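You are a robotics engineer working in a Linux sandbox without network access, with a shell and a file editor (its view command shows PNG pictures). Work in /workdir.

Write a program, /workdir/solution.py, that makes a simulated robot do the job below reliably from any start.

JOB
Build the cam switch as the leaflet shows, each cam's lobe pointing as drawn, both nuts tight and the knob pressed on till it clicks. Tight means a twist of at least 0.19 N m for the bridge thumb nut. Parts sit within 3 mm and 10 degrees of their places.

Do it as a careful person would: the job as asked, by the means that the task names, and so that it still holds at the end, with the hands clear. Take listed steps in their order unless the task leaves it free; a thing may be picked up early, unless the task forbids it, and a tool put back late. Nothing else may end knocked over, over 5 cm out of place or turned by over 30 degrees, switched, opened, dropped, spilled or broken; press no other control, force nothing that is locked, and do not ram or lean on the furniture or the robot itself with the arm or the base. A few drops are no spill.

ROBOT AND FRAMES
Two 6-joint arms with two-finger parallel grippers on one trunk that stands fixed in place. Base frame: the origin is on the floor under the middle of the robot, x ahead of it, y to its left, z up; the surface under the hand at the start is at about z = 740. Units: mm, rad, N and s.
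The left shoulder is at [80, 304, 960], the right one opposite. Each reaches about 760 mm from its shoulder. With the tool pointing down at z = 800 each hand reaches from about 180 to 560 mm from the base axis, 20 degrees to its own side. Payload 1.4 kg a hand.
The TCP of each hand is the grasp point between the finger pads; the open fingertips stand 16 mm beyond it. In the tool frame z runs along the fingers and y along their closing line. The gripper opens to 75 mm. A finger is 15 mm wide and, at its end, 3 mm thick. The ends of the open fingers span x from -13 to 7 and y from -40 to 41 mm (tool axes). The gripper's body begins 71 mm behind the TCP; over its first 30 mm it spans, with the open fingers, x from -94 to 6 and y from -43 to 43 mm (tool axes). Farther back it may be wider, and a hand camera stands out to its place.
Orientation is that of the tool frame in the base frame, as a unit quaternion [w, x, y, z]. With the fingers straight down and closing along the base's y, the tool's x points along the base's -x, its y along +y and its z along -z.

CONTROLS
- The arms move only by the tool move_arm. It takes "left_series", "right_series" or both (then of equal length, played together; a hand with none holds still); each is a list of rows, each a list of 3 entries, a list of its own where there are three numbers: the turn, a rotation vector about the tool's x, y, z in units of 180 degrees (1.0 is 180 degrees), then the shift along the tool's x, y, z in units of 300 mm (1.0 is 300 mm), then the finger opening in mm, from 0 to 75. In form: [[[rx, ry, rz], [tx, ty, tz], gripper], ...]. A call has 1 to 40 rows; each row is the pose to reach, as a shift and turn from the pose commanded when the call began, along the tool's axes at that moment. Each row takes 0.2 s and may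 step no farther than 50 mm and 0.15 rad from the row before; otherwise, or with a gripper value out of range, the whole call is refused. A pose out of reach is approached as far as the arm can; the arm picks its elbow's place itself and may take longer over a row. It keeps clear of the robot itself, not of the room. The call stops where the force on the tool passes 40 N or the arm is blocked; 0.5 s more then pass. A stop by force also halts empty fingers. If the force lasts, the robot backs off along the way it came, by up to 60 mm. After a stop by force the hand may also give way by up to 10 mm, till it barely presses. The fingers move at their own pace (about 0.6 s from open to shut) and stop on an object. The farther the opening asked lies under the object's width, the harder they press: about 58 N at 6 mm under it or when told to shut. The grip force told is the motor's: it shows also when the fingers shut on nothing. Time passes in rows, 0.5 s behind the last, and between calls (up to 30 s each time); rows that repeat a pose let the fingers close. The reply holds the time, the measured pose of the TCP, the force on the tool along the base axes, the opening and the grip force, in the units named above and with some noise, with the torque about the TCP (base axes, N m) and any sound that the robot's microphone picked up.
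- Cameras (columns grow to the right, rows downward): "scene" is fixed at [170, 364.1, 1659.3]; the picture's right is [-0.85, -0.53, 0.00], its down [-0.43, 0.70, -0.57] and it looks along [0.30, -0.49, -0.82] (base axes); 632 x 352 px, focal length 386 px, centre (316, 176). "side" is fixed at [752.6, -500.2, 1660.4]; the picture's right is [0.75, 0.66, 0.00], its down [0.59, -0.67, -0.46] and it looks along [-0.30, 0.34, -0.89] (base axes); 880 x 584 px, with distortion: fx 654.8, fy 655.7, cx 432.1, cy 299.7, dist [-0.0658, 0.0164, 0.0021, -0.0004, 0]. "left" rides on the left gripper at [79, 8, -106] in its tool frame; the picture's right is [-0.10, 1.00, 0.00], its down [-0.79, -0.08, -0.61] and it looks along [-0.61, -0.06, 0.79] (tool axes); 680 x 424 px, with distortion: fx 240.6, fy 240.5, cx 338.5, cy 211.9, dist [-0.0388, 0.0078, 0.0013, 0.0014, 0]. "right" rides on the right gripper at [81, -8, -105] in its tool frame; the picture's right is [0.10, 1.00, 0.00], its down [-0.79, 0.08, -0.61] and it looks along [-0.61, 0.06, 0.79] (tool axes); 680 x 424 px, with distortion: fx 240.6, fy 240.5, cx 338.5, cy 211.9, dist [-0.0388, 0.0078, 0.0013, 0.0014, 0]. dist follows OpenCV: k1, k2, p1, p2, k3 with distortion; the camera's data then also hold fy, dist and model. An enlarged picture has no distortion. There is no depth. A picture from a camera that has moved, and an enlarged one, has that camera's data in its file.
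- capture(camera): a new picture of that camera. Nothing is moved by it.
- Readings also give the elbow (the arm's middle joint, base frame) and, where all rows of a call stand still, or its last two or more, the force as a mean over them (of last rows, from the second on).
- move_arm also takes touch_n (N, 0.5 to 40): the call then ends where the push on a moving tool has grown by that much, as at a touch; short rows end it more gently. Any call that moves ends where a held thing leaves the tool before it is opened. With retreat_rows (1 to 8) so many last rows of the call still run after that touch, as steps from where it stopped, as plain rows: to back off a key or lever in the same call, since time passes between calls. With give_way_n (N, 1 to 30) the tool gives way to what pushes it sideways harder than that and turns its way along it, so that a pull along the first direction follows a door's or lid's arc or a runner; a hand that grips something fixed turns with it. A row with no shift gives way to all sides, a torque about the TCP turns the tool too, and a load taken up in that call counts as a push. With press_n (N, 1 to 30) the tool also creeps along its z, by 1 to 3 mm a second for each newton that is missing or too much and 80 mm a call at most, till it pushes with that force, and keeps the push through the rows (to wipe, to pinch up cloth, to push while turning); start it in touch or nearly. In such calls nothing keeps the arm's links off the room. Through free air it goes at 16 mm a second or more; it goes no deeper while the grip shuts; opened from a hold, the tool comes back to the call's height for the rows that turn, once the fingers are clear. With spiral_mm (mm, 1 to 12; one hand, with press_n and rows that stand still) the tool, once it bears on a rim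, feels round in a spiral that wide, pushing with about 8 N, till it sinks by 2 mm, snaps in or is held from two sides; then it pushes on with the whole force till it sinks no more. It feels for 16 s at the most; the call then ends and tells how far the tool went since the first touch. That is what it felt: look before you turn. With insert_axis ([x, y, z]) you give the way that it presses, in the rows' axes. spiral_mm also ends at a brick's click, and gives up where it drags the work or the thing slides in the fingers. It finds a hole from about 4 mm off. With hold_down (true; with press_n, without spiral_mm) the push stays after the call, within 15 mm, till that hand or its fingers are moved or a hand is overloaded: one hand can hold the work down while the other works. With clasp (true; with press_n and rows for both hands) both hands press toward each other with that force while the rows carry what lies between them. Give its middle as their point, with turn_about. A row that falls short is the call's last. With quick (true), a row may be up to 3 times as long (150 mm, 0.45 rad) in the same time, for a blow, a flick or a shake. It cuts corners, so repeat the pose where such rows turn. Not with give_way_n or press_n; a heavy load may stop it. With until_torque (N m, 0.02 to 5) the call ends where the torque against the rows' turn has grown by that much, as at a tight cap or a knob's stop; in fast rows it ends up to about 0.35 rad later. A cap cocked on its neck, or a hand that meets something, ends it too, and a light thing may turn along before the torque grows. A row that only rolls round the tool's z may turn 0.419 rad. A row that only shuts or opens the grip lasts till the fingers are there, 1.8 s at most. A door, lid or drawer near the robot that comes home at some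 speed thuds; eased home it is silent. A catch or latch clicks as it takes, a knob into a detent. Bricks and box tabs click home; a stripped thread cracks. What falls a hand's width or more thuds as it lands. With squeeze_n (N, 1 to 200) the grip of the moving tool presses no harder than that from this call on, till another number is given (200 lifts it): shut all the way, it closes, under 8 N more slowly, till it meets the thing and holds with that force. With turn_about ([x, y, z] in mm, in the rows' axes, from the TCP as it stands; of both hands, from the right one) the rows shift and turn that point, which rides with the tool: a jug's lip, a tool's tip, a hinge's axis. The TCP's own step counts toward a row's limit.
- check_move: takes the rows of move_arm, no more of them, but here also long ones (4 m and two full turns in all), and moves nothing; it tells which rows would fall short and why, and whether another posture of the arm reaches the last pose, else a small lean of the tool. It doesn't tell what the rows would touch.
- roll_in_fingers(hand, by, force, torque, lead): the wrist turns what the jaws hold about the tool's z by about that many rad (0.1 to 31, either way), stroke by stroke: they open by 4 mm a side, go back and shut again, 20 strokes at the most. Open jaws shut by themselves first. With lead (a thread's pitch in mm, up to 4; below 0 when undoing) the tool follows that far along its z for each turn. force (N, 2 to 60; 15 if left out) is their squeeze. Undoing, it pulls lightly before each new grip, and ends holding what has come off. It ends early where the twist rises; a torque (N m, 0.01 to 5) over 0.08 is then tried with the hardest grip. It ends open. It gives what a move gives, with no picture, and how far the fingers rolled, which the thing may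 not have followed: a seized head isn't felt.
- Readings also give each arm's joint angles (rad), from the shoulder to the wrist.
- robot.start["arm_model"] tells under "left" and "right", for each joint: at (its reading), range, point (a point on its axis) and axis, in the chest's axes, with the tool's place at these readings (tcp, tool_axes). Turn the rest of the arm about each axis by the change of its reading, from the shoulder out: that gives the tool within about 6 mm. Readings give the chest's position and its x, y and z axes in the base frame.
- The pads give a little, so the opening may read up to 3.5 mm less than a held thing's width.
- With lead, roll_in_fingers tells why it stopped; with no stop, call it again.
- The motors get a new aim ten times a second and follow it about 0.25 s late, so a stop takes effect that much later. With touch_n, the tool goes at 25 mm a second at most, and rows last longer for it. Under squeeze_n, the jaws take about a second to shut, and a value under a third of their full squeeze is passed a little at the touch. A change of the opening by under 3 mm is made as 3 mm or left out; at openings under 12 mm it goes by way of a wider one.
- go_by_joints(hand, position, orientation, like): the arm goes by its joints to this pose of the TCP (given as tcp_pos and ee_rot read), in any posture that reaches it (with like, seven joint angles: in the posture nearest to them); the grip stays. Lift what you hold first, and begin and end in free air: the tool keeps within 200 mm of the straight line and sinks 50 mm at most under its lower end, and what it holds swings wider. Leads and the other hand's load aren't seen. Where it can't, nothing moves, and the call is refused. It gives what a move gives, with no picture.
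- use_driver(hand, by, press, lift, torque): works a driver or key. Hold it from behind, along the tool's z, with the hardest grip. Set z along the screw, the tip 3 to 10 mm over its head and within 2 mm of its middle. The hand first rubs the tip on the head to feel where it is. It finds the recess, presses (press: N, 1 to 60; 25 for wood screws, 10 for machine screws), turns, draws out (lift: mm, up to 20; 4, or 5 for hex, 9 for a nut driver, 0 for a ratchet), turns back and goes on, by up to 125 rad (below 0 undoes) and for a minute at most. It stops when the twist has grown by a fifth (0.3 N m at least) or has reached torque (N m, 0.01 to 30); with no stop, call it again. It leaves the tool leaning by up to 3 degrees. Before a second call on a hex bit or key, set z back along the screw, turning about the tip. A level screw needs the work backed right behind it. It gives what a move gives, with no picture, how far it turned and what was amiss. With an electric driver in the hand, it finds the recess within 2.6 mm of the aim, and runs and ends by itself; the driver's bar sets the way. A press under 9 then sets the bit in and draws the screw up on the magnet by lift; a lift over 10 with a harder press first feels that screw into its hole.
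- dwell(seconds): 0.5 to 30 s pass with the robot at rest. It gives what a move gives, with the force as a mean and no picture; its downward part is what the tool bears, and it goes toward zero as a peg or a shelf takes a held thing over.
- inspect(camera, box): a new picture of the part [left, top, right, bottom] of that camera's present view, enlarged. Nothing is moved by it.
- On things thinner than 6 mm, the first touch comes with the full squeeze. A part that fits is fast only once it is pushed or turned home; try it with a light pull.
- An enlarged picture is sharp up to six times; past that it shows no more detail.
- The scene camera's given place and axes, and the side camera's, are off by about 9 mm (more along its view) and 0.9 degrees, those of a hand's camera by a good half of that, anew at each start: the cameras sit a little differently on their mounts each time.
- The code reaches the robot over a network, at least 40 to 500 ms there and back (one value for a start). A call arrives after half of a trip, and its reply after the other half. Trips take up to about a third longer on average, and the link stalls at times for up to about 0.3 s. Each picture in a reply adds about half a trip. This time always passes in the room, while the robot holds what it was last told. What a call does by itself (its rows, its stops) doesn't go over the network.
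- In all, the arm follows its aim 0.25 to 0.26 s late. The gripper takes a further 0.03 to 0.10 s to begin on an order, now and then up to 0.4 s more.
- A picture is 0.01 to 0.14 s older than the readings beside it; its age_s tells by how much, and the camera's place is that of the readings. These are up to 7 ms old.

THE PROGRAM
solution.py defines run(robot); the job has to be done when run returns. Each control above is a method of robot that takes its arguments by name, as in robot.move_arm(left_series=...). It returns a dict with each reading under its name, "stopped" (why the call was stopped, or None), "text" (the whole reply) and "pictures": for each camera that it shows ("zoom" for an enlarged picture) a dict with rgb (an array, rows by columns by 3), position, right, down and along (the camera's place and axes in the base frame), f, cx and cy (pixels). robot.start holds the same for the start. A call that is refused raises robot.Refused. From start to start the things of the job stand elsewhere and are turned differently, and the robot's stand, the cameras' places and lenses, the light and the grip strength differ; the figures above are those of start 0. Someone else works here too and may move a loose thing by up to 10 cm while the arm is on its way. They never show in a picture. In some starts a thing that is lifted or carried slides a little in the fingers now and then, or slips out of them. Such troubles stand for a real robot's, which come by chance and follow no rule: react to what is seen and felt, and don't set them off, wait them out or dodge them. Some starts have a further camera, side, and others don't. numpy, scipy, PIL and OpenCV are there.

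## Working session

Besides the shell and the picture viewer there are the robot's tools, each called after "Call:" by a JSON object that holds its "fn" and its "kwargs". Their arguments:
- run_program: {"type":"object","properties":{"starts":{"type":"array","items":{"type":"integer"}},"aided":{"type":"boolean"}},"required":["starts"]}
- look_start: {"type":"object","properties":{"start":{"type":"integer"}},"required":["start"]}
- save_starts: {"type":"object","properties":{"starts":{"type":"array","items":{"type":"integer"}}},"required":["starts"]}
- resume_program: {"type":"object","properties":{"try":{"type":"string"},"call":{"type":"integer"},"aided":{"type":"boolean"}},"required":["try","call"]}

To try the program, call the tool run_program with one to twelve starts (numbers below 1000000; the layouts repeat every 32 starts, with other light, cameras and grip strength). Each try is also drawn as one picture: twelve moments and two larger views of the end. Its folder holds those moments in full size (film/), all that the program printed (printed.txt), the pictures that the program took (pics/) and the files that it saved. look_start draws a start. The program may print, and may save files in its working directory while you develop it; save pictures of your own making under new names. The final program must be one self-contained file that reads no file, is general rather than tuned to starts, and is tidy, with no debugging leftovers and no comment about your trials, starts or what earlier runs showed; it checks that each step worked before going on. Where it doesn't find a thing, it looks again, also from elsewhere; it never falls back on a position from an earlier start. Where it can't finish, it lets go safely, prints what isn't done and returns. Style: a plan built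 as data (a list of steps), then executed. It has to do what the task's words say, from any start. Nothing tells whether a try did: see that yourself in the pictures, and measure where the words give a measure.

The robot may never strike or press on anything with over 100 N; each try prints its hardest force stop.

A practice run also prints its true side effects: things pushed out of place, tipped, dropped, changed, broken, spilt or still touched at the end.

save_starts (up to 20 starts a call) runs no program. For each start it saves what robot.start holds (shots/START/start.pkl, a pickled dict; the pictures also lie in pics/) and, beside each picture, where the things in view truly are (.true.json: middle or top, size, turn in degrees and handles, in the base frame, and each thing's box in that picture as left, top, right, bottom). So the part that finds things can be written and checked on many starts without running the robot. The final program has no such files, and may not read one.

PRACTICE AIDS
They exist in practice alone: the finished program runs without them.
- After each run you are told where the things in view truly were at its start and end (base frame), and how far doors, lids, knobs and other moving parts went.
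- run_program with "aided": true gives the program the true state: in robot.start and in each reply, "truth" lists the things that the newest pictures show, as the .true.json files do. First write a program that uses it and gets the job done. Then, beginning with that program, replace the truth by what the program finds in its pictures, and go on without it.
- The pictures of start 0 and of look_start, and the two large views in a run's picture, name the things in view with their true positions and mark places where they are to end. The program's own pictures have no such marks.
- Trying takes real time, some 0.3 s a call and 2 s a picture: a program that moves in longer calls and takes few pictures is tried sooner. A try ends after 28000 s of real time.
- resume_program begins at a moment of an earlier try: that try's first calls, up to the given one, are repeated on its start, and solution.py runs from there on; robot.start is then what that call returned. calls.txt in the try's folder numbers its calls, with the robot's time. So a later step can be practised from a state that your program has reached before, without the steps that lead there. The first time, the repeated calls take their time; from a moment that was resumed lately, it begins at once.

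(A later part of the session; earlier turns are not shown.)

View /workdir/v/m.png

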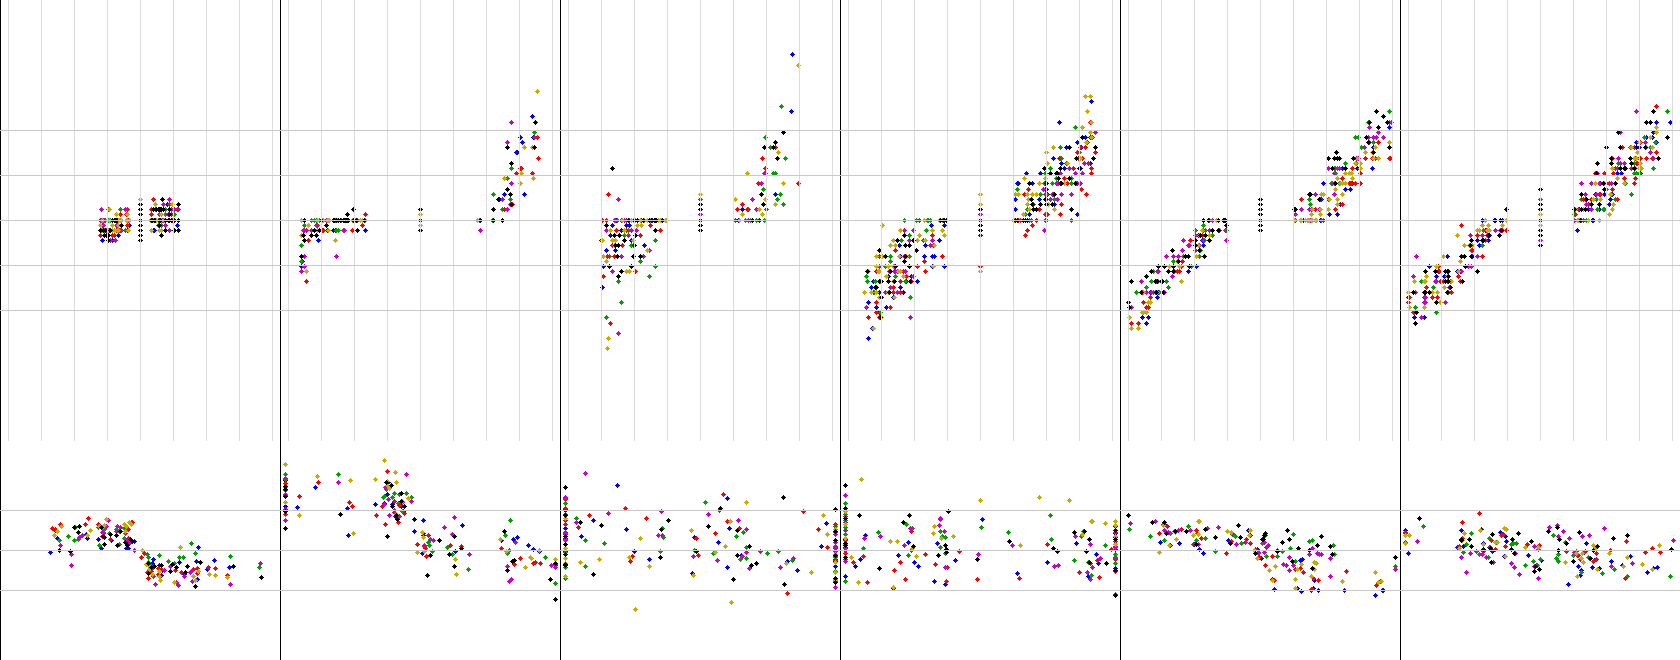

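```bash
cd /workdir; ls -R src dev | head -80; cat dev/build.sh; cat src/10_geom.py src/30_chain.py
```

```text
dev:
a1.py
a2.py
a3.py
a4.py
a5.py
a6.py
b1.py
b2.py
b3.py
b4.py
b5.py
b6.py
b7.py
b8.py
b9.py
ba.py
base0.pkl
base1.pkl
build.sh
c1.py
c2.py
c3.py
cal12.pkl
cal13.pkl
ex_base.py
fing.pkl
kin.py
leaf.py
logs.py
mbase.py
mont.py
mparts.py
parts0.pkl
rec.py
sol.py
truth.py
vis.py
x_pulse.py

src:
10_geom.py
30_chain.py
#!/bin/bash
cd /workdir; cat src/*.py > dev/sol.py; cat dev/sol.py "$@" > solution.py; python3 -c "import ast;ast.parse(open('solution.py').read())"
"""Builds the cam switch with the two hand cameras as its only eyes.

Parts are found by fitting their edges, taken with a grip that also suits their seat (by way of
a rest on the table where no such grip is in reach), measured in the hand and steered onto their
posts by sight. Lengths are in mm; poses are 4 x 4 matrices; angles are in rad unless a name or
a helper (rx, ry, rz) says degrees.
"""
from dataclasses import dataclass
from itertools import product

import cv2
import numpy as np
from scipy import ndimage
from scipy.optimize import least_squares
from scipy.spatial import ConvexHull
from scipy.spatial.transform import Rotation

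TABLE = 740.0
UP = np.array([0.0, 0.0, 1.0])
norm = np.linalg.norm


class Trouble(Exception):
    """Something did not go as planned; the step may be tried again."""


# ---------------------------------------------------------------- poses

def turn(vector):
    return cv2.Rodrigues(np.asarray(vector, float))[0]


def turn_of(R):
    return Rotation.from_matrix(R[:3, :3]).as_rotvec()


def rx(degrees):
    return turn([np.radians(degrees), 0, 0])


def ry(degrees):
    return turn([0, np.radians(degrees), 0])


def rz(degrees):
    return turn([0, 0, np.radians(degrees)])


def pose(p=(0, 0, 0), R=None):
    T = np.eye(4)
    T[:3, 3] = p
    if R is not None:
        T[:3, :3] = R
    return T


def inv(T):
    return pose(-T[:3, :3].T @ T[:3, 3], T[:3, :3].T)


def at(T, points):
    return np.asarray(points, float) @ T[:3, :3].T + T[:3, 3]


def shifted(T, by):
    return pose(T[:3, 3] + by, T[:3, :3])


def about(point, R):
    """The motion that turns by R about a point."""
    return pose(point - R @ point, R)


def blend(A, B, share):
    return pose(A[:3, 3] + share * (B[:3, 3] - A[:3, 3]), A[:3, :3] @ turn(share * turn_of(inv(A) @ B)))


def unit(v):
    return v / max(norm(v), 1e-9)


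def degrees_between(a, b):
    return np.degrees(np.arccos(np.clip(unit(a) @ unit(b), -1, 1)))


def heading(v):
    return np.degrees(np.arctan2(v[1], v[0]))


def wrapped(degrees):
    return (degrees + 180) % 360 - 180


def pointing(yaw, tilt):
    """Tool axes with a level closing line; the fingers point down and by tilt toward yaw."""
    return rz(yaw) @ ry(180 - tilt)


# ---------------------------------------------------------------- arms

MOVING_JOINTS = [0, 1, 3, 4, 5, 6]
LEAST_ELBOW = np.radians(40)  # the readings stray far from the truth on a straighter arm


class Chain:
    """Closed-form kinematics. The joints are swing, shoulder, elbow, pitch, yaw and roll."""

    def __init__(self, start, side):
        model = start["arm_model"][side]
        chest = pose(start["chest position"], np.array(start["chest axes"]).T)
        upright = np.array([0, 0, 0, 0, np.pi / 2, 0])
        motion, points = chest, []
        for joint, angle in zip(MOVING_JOINTS, upright):
            point, axis = np.array(model["point"][joint]), unit(np.array(model["axis"][joint]))
            points.append(at(motion, point))
            motion = motion @ about(point, turn(axis * (angle - model["at"][joint])))
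        swing, shoulder, elbow, pitch, yaw, roll = points
        wrist = np.array([roll[0], swing[1], yaw[2]])
        self.foot = np.array([swing[0], swing[1], 0])
        self.shoulder = (shoulder - self.foot)[[0, 2]]
        self.links = np.array([norm(elbow - shoulder), norm(pitch - elbow), wrist[2] - pitch[2]])
        self.crook = np.arctan2(elbow[0] - pitch[0], pitch[2] - elbow[2])
        self.tool = at(motion, model["tcp"]) - wrist
        self.limit = np.abs(np.array(model["range"])[MOVING_JOINTS] - upright[:, None]).min(1)

    def forward(self, q):
        lean = np.cumsum(q[1:4]) - [0, self.crook, 0]
        out, up = self.shoulder + [self.links @ np.sin(lean), self.links @ np.cos(lean)]
        swing = turn([0, 0, q[0]])
        R = swing @ turn([0, lean[2], 0]) @ turn([q[4], 0, 0]) @ turn([0, 0, q[5]])
        return pose(self.foot + swing @ [out, 0, up] + R @ self.tool, R)

    def joints(self, T):
        """The joint angles for a pose; beyond reach the elbow comes out straight."""
        wrist = at(T, -self.tool) - self.foot
        swing = np.arctan2(wrist[1], wrist[0])
        R = turn([0, 0, -swing]) @ T[:3, :3]
        lean = np.arctan2(R[0, 2], R[2, 2]) % (2 * np.pi)
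        upper, fore, hand = self.links
        out = np.hypot(wrist[0], wrist[1]) - self.shoulder[0] - hand * np.sin(lean)
        up = wrist[2] - self.shoulder[1] - hand * np.cos(lean)
        bend = np.arccos(np.clip((out ** 2 + up ** 2 - upper ** 2 - fore ** 2) / (2 * upper * fore), -1, 1))
        shoulder = np.arctan2(out, up) - np.arctan2(fore * np.sin(bend), upper + fore * np.cos(bend))
        elbow = bend + self.crook
        return np.array([swing, shoulder, elbow, lean - shoulder - elbow,
                         -np.arcsin(R[1, 2]), np.arctan2(R[1, 0], R[1, 1])])

    def slack(self, q):
        """The least angle left to any joint's end."""
        room = self.limit - np.abs(q) - 0.09
        return min(room[[0, 1, 3, 4, 5]].min(), q[2] - LEAST_ELBOW, 2.5 - q[2])

    def jacobian(self, q, point=(0, 0, 0)):
        """How a point of the tool frame moves (rows 0 to 2) and turns (rows 3 to 5) with the joints."""
        T = self.forward(q)
        moved = [self.forward(q + step) for step in np.eye(6) * 1e-4]
        return np.array([np.r_[at(M, point) - at(T, point), turn_of(M @ inv(T))] for M in moved]).T / 1e-4
```

```bash
cd /workdir; cat dev/vis.py dev/mbase.py dev/mparts.py dev/rec.py dev/logs.py
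```

```text
import numpy as np, cv2
from kin import rotv, logR
def T_(R=None,p=(0,0,0)):
    T=np.eye(4); T[:3,3]=p
    if R is not None: T[:3,:3]=R
    return T
def inv(T): return T_(T[:3,:3].T,-T[:3,:3].T@T[:3,3])
def app(T,P): return np.asarray(P,float)@T[:3,:3].T+T[:3,3]
class View:
    def __init__(s,p):
        U,_,V=np.linalg.svd(np.array([p['right'],p['down'],p['along']]).T)
        s.T=T_(U@V,p['position']); s.f=p['f']; s.c=np.array([p['cx'],p['cy']])-0.5
        s.rgb=p['rgb']; s.h,s.w=s.rgb.shape[:2]
        s.img=cv2.GaussianBlur(s.rgb.astype(np.float32),(0,0),0.8)
    def pix(s,X): return X[...,:2]/np.maximum(X[...,2:],1e-3)*s.f+s.c
def ring(r,n,c=(0,0),a0=0): 
    a=a0+np.arange(n)*2*np.pi/n; return np.c_[c[0]+r*np.cos(a),c[1]+r*np.sin(a)]
def rect(w,d,c=(0,0)): return np.array([[-1,-1],[1,-1],[1,1],[-1,1]])*[w/2,d/2]+c
class Model:
    def __init__(s,step=2.0): s.step=step; s.P=[]; s.D=[]; s.W=[]; s.cones=[]; s.planes=[]; s.first=[]; s.n=0
    def line(s,a,b,w=1,n=None):
        a=np.array(a,float);b=np.array(b,float); L=np.linalg.norm(b-a); n=n or max(2,int(round(L/s.step)))
        s.P.append(a+np.outer((np.arange(n)+0.5)/n*0.9+0.05,b-a)); s.D.append(np.tile((b-a)/L,(n,1))); s.W.append(np.full(n,w))
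    def circle(s,c,z,r,w=1,n=16,span=(0,360)):
        a=np.radians(span[0]+(np.arange(n)+0.5)/n*(span[1]-span[0]))
        s.P.append(np.c_[c[0]+r*np.cos(a),c[1]+r*np.sin(a),np.full(n,z)]); s.D.append(np.c_[-np.sin(a),np.cos(a),0*a]); s.W.append(np.full(n,w))
    def solid(s,lo,z0,z1,hi=None):
        hi=lo if hi is None else hi
        A=np.c_[lo,np.full(len(lo),z0)];B=np.c_[hi,np.full(len(lo),z1)]
        N=np.cross(np.roll(A,-1,0)-A,B-A); N/=np.linalg.norm(N,axis=1)[:,None]
        pl=np.vstack([np.c_[N,(N*A).sum(1)],[0,0,1,z1],[0,0,-1,-z0]])
        s.first.append(s.n); s.n+=len(pl); s.planes.append(pl); return A,B
    def prism(s,lo,z0,z1,hi=None,top=1,side=1,foot=1,n=(None,None)):
        A,B=s.solid(lo,z0,z1,hi)
        for i in range(len(A)):
            if top: s.line(B[i-1],B[i],top,n[0])
            if foot: s.line(A[i-1],A[i],foot,n[0])
            if side: s.line(A[i],B[i],side,n[1])
    def cone(s,c,z0,r0,z1,r1,w=1,n=4):
        s.solid(ring(r0,16,c),z0,z1,ring(r1,16,c))
        if w: s.cones.append((c[0],c[1],z0,r0,z1,r1,w,n))
    def done(s):
        s.P=np.vstack(s.P);s.D=np.vstack(s.D);s.W=np.concatenate(s.W);s.planes=np.vstack(s.planes); return s
    def hides(s,eye,P,grow=-0.15):
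        N=s.planes[:,:3]; a=N@eye-s.planes[:,3]-grow; b=(P-eye)@N.T
        t=-a/np.where(np.abs(b)<1e-9,1e-9,b)
        t0=np.maximum.reduceat(np.where(b<=-1e-9,t,0),s.first,axis=1); t1=np.minimum.reduceat(np.where(b>-1e-9,t,1),s.first,axis=1)
        return ((t0<t1)&(t0<1)&(t1>0)).any(1)
    def edges(s,eye):
        P=[s.P];D=[s.D];W=[s.W]
        for x,y,z0,r0,z1,r1,w,n in s.cones:
            e=eye[:2]-[x,y]; d=np.hypot(*e); a0=np.arctan2(e[1],e[0])
            k=(r0+(r1-r0)*(eye[2]-z0)/(z1-z0))/max(d,1e-6); ww=w if abs(k)<1 else 0
            for a in a0+np.array([-1,1])*np.arccos(np.clip(k,-1,1)):
                u=np.array([np.cos(a),np.sin(a)]); A=np.r_[[x,y]+r0*u,z0];B=np.r_[[x,y]+r1*u,z1]
                P.append(A+np.outer((np.arange(n)+0.5)/n,B-A)); D.append(np.tile((B-A)/np.linalg.norm(B-A),(n,1))); W.append(np.full(n,ww))
        return np.vstack(P),np.vstack(D),np.concatenate(W)
def visible(model,T,view,others=()):
    M=inv(view.T)@T; eye=inv(M)[:3,3]; P,D,W=model.edges(eye)
    X=app(M,P); u=view.pix(X)
    ok=(W>0)&(X[:,2]>20)&(u[:,0]>3)&(u[:,0]<view.w-4)&(u[:,1]>3)&(u[:,1]<view.h-4)
    i=np.flatnonzero(ok); i=i[~model.hides(eye,P[i])]
    for m,To,grow in others:
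        O=inv(To); i=i[~m.hides(app(O,view.T[:3,3]),app(O@T,P[i]),grow)]
    t=view.pix(X[i]+0.1*D[i]@M[:3,:3].T)-u[i]; L=np.linalg.norm(t,axis=1)
    k=L>0.012*view.f/X[i,2]; i=i[k]; t=t[k]/L[k,None]
    return i,P[i],W[i],u[i],np.c_[-t[:,1],t[:,0]]
def peaks(view,u,n,R,K=3):
    k=np.arange(-R-2,R+3,dtype=np.float32); t=np.c_[n[:,1],-n[:,0]]; prof=0
    for o in (-1.5,0,1.5):
        g=(u[:,None]+o*t[:,None]+k[None,:,None]*n[:,None]).astype(np.float32)
        prof=prof+cv2.remap(view.img,g[...,0],g[...,1],cv2.INTER_LINEAR,borderMode=cv2.BORDER_REPLICATE)/3
    G=np.sqrt(((prof[:,2:]-prof[:,:-2])**2).mean(2))/2
    a,b,c=G[:,:-2],G[:,1:-1],G[:,2:]
    S=np.where((b>a)&(b>=c),b,0); pos=k[2:-2]+0.5*(a-c)/np.minimum(a-2*b+c,-1e-6)*(S>0)
    j=np.argsort(-S,axis=1)[:,:K]; r=np.arange(len(u))[:,None]
    return pos[r,j],S[r,j]
def fit(model,T,views,ranges=(12,6,3),others=(),prior=None,keep=None):
    T=T.copy()
    for R in ranges:
        data=[]
        for v in views:
            i,P,W,u,n=visible(model,T,v,others)
            if len(i)<3: continue
            pos,S=peaks(v,u,n,R); Q=S**2/(S**2+1.5**2)*(S/(S.max(1,keepdims=True)+1e-6))**0.5
            data.append((v,i,P,W,n,(u*n).sum(1)[:,None]+pos,Q))
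        if not data: return T,0,0
        for sig in np.maximum(R*np.array([0.6,0.4,0.28,0.2,0.2]),0.6):
            H=np.zeros((6,6));g=np.zeros(6);got=0;tot=0;out=[]
            for v,i,P,W,n,tg,Q in data:
                M=inv(v.T)@T; X=app(M,P); r=tg-(v.pix(X)*n).sum(1)[:,None]
                w=Q/(1+(r/sig)**2)**2; j=w.argmax(1); a=np.arange(len(j)); r=r[a,j]; w=w[a,j]*W
                dX=np.c_[n,-(n*X[:,:2]).sum(1)/X[:,2]]*(v.f/X[:,2:])@M[:3,:3]
                J=np.c_[dX,np.cross(P,dX)]
                H+=J.T@(J*w[:,None]); g+=J.T@(w*r); got+=(W*Q[a,j]*np.exp(-r**2/2)).sum(); tot+=W.sum()
                out.append((v,i,n,tg[a,j],w,r))
            H/=sig**2;g/=sig**2
            if prior is not None:
                T0,A=prior; E=inv(T)@T0; H+=A; g+=A@np.r_[E[:3,3],logR(E[:3,:3])]
            d=np.linalg.solve(H+np.diag([0.02]*3+[30]*3),g); T=T@T_(rotv(d[3:]),d[:3])
    if keep is not None: keep[:]=out
    return T,got/tot,tot
def draw(view,items,bgr=True):
    im=np.ascontiguousarray(view.rgb[...,::-1])
    for it in items:
        m,T=it[:2]; i,P,W,u,n=visible(m,T,view,it[2] if len(it)>2 else ())
        for p in u: cv2.circle(im,tuple(np.round(p*16).astype(int)),12,(0,255,0),-1,cv2.LINE_AA,4)
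    return im
def undist(p):
    if 'dist' not in p: return p
    K=np.array([[p['f'],0,p['cx']-.5],[0,p['fy'],p['cy']-.5],[0,0,1]]); K2=K.copy(); K2[1,1]=p['f']
    q=dict(p); q['rgb']=cv2.undistort(p['rgb'],K,np.array(p['dist']),None,K2); del q['dist']; return q
NB=8
def edge_maps(view,s,spread=1):
    im=cv2.resize(view.img,None,fx=1/s,fy=1/s,interpolation=cv2.INTER_AREA) if s!=1 else view.img
    im=np.sqrt(im+4)*16
    gx=cv2.Sobel(im,-1,1,0)/8; gy=cv2.Sobel(im,-1,0,1)/8
    a=(gx*gx-gy*gy).mean(2); b=2*(gx*gy).mean(2); m=np.hypot(a,b); ang=np.arctan2(b,a); S=m/(m+1.5**2)
    k=np.ones((2*spread+1,)*2,np.uint8); out=[]
    for i in range(NB):
        r=S*np.maximum(np.cos(ang-2*np.pi*i/NB),0)**2
        r=0.5*r+0.5*cv2.dilate(r,k); out.append(r-0.6*cv2.blur(r,(13,13)))
    return np.array(out)
def search(model,Ts,view,radius,s=2,top=5,others=(),maps=None):
    maps=edge_maps(view,s) if maps is None else maps; r=int(radius/s); h,w=maps.shape[1:]
    pad=np.pad(maps,((0,0),(r+1,r+1),(r+1,r+1))); out=[]
    for T in Ts:
        i,P,W,u,n=visible(model,T,view,others)
        if len(i)<8: continue
        b=np.round(np.arctan2(n[:,1],n[:,0])/np.pi*NB).astype(int)%NB; c=np.round((u+.5)/s-.5).astype(int)+1
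        acc=np.zeros((2*r+1,2*r+1),np.float32)
        for k,(x,y),ww in zip(b,c,W): acc+=np.float32(ww)*pad[k,y:y+2*r+1,x:x+2*r+1]
        y,x=np.unravel_index(acc.argmax(),acc.shape); out.append((acc[y,x]/W.sum(),T,u.mean(0),np.array([x-r,y-r])*s))
    out.sort(key=lambda o:-o[0]); res=[]
    for sc,T,u,d in out[:top]:
        a,b=[view.T[:3,:3]@np.r_[(x-view.c)/view.f,1] for x in (u,u+d)]; a/=np.linalg.norm(a); b/=np.linalg.norm(b)
        R=rotv(np.cross(a,b)); e=view.T[:3,3]; res.append((sc,T_(R,e-R@e)@T))
    return res
from vis import *
BP=dict(hexa=3.14159,bevy=1.1,h=11.85,bev=1.1,sx=62,sy=32,sr=4,sz=12.55,sr2=1.9,stx=56,hexr=6.03,shz=75,thr=2.9,tipz=95,tipr=2,tipc=1.2,shx=13,sq=10.03,sqz=71,tapz=74.9,tapw=5.9,shr=2.98,shtop=94,shtr=2,shc=1.5,p1x=-22.15,p2x=-11.85,py=11.1,pr=1.35,pz=73.5,pc=1.3,pr2=0.45,lw=68.8,lz0=3.1,lz1=9.3)
def base_model(d):
    g=type('g',(),d); m=Model(4)
    m.prism(rect(144-g.bev,84-g.bevy),0,g.h,top=0.3,side=0.1,foot=0.1,n=(20,2))
    for x in(-1,1):
        for y in(-1,1): m.circle((x*g.sx,y*g.sy),g.sz,g.sr,1.5,16); m.circle((x*g.sx,y*g.sy),g.sz,g.sr2,0.7,10)
        c=(x*g.stx,0); m.prism(ring(g.hexr,6,c,g.hexa/6),g.h,g.shz,side=0.6,foot=0.3,n=(2,12))
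        m.cone(c,g.shz,g.thr,g.tipz-g.tipc,g.thr,0.7,6); m.cone(c,g.tipz-g.tipc,g.thr,g.tipz,g.tipr,0); m.circle(c,g.tipz,g.tipr,1,12); m.circle(c,g.shz,g.thr,0.3,8)
    c=(g.shx,0); m.prism(rect(g.sq,g.sq,c),g.h,g.sqz,side=0.6,foot=0.3,n=(3,12)); m.prism(rect(g.sq,g.sq,c),g.sqz,g.tapz,rect(g.tapw,g.tapw,c),foot=0,top=0.5,n=(2,2))
    m.cone(c,g.tapz,g.shr,g.shtop-g.shc,g.shr,1,6); m.cone(c,g.shtop-g.shc,g.shr,g.shtop,g.shtr,0); m.circle(c,g.shtop,g.shtr,1,12)
    for c in((g.p1x,-g.py),(g.p2x,g.py)):
        m.cone(c,g.h,g.pr,g.pz-g.pc,g.pr,1,14); m.cone(c,g.pz-g.pc,g.pr,g.pz,g.pr2,0.5,1); m.circle(c,g.pz,g.pr2,0.4,6); m.circle(c,g.h,g.pr,0.3,6)
    for z in (g.lz0,g.lz1): m.line((-g.lw/2,-42.1,z),(g.lw/2,-42.1,z),0.5,10)
    for x in (-1,1): m.line((x*g.lw/2,-42.1,g.lz0),(x*g.lw/2,-42.1,g.lz1),1,3)
    return m.done()
from vis import *
G=lambda d:type('g',(),d)
PD={'barrier':dict(w=20,l=34,h=5,hx=5.15,hy=11.1,hr=2.0),
'switch':dict(w=16,l=27.8,h=10.3,hx=5.15,hy=11.1,hr=2.2,ty=9.3,tx=15,tz0=2.8,tz1=7.5,lx0=8.6,lx1=11.7,ly0=-12,ly1=12,lz0=3,lz1=7.3),
'cam':dict(r=15,rt=14.7,h=12,br=10,bh=15,sq=10.5,x1=12.5,y1=8,x2=20.3,y2=4,x3=22,y3=1.5),
'bridge':dict(l=136,w=30,h=8,hx=56,hr=3.3,sx=13,sr=3.3),
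'nut':dict(r=12.2,rt=11.4,z0=5,z1=14.4,h=15,cr=7,hr=3.1,hr2=3.7),
'knob':dict(r=11,rt=10,z1=17,h=18)}
def barrier(d):
    g=G(d); m=Model(2.5); m.prism(rect(g.w,g.l),0,g.h,n=(10,2),side=0.5,foot=0.7)
    for s in(-1,1):
        for z in(0,g.h): m.circle((s*g.hx,s*g.hy),z,g.hr,1,12)
    return m.done()
def switch(d):
    g=G(d); m=Model(2.5); m.prism(rect(g.w,g.l),0,g.h,n=(10,4),foot=0.7)
    for s in(-1,1):
        for z in(0,g.h): m.circle((s*g.hx,s*g.hy),z,g.hr,0.7,12)
    for y in(-g.ty,0,g.ty):
        m.line((-8.3,y+.3,g.tz1),(-g.tx,y+.3,g.tz1),0.7,4); m.line((-8.3,y-.3,g.tz1),(-g.tx,y-.3,g.tz1),0.7,4); m.line((-g.tx,y,g.tz0),(-g.tx,y,g.tz1),0.7,2)
        m.line((-8.3,y,g.tz0),(-g.tx,y,g.tz0),0.7,4)
    for z in(g.lz0,g.lz1): m.line((g.lx0,g.ly0,z),(g.lx1,g.ly1,z),0.5,10)
    m.line((g.lx1,g.ly1,g.lz0),(g.lx1,g.ly1,g.lz1),0.5,2)
    return m.done()
def cam(d):
    g=G(d); m=Model(2.5); o=(0,0); m.cone(o,0,g.r,g.h,g.r,1,5); m.cone(o,g.h,g.br,g.bh,g.br,0.5,1)
    m.circle(o,0,g.r+.01,0.8,32,(35,325)); m.circle(o,g.h,g.rt,1,32,(35,325)); m.circle(o,g.bh,g.br,0.7,24); m.circle(o,g.h,g.br,0.3,16)
    L=np.array([[g.x1,-g.y1],[g.x2,-g.y2],[g.x3,-g.y3],[g.x3,g.y3],[g.x2,g.y2],[g.x1,g.y1]]); A,B=m.solid(L,0,g.h)
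    for i,n in enumerate((5,2,2,2,5)): m.line(A[i],A[i+1],1,n); m.line(B[i],B[i+1],1.3,n)
    for i in(1,2,3,4): m.line(A[i],B[i],0.3,3)
    S=rect(g.sq,g.sq)
    for i in range(4):
        for z in(0,g.bh): m.line((*S[i-1],z),(*S[i],z),1.3,6)
    return m.done()
def bridge(d):
    g=G(d); m=Model(5); A,B=m.solid(rect(g.l,g.w),0,g.h)
    for i in range(4): n=(8,28)[i%2]; m.line(B[i-1],B[i],1,n); m.line(A[i-1],A[i],0.6,n); m.line(A[i],B[i],0.5,2)
    for x,r in((-g.hx,g.hr),(g.hx,g.hr),(g.sx,g.sr)):
        for z in(0,g.h): m.circle((x,0),z,r,1.2,12)
    return m.done()
def nut(d):
    g=G(d); m=Model(2); o=(0,0); m.cone(o,0,g.cr,g.z0,g.cr,1,3); m.cone(o,g.z0,g.r,g.z1,g.r,1,5); m.cone(o,g.z1,g.r,g.h,g.rt,0)
    m.circle(o,g.z0,g.r,1,32); m.circle(o,g.z1,g.r,0.5,32); m.circle(o,g.h,g.rt,0.7,32); m.circle(o,0,g.cr,1,20); m.circle(o,g.z0,g.cr,0.4,16)
    for z in(0,g.h): m.circle(o,z,g.hr,1,12); m.circle(o,z,g.hr2,0.5,12)
    return m.done()
def knob(d):
    g=G(d); m=Model(2); o=(0,0); m.cone(o,0,g.r,g.z1,g.r,1,8); m.cone(o,g.z1,g.r,g.h,g.rt,0)
    m.circle(o,0,g.r,1,32); m.circle(o,g.z1,g.r,0.8,32); m.circle(o,g.h,g.rt,0.5,32)
    return m.done()
BUILD=dict(barrier=barrier,switch=switch,cam=cam,bridge=bridge,nut=nut,knob=knob)

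# ======== dev only
import pickle, time, traceback
np.set_printoptions(precision=2,suppress=True,linewidth=220)
class Rec:
    def __init__(s,robot): s.r=robot; s.start=robot.start; s.Refused=robot.Refused; s.log=[]; s.tag=''; s.n=0; s.clock=0; s.truth={}
    def __getattr__(s,n):
        def f(**kw):
            r=getattr(s.r,n)(**kw); d=dict(r); s.n+=1; s.clock=r.get('clock',s.clock); d['n']=s.n
            d['pictures']={c:{k:(cv2.imencode('.jpg',v,[1,96,cv2.IMWRITE_JPEG_SAMPLING_FACTOR,cv2.IMWRITE_JPEG_SAMPLING_FACTOR_444])[1] if k=='rgb' else v) for k,v in p.items()} for c,p in r.get('pictures',{}).items()}
            s.log.append((s.tag,n,kw,d)); return r
        return f
    def note(s,**kw): s.log.append((s.tag,'note',kw,{'n':s.n}))
    def save(s): pickle.dump((s.start,s.log),open('log.pkl','wb'))
def run(robot):
    robot=Rec(robot); t=time.time()
    try: main(robot)
    except Exception: traceback.print_exc(file=__import__('sys').stdout)
    finally: robot.save(); print('real',round(time.time()-t),'cpu',round(time.process_time()),len(robot.log))
import pickle,cv2,numpy as np,glob
np.set_printoptions(precision=2,suppress=True,linewidth=200)
def load(run):
    return pickle.load(open(glob.glob(f'/workdir/runs/{run}*/log.pkl')[0],'rb'))
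def pic(e):
    p=dict(list(e[3]['pictures'].values())[0]); p['rgb']=cv2.imdecode(p['rgb'],1); return p
def sheet(ims,cols,scale=1,out='/workdir/v/m.png',labels=None):
    ims=[cv2.resize(i,None,fx=scale,fy=scale,interpolation=cv2.INTER_AREA if scale<1 else cv2.INTER_CUBIC) for i in ims]
    w=max(i.shape[1] for i in ims);h=max(i.shape[0] for i in ims)
    M=np.zeros((h*((len(ims)+cols-1)//cols),w*cols,3),np.uint8)
    for k,i in enumerate(ims):
        i=i.copy(); cv2.putText(i,str(labels[k] if labels else k),(3,14),0,0.5,(255,0,255),1)
        M[(k//cols)*h:(k//cols)*h+i.shape[0],(k%cols)*w:(k%cols)*w+i.shape[1]]=i
    cv2.imwrite(out,M)
```

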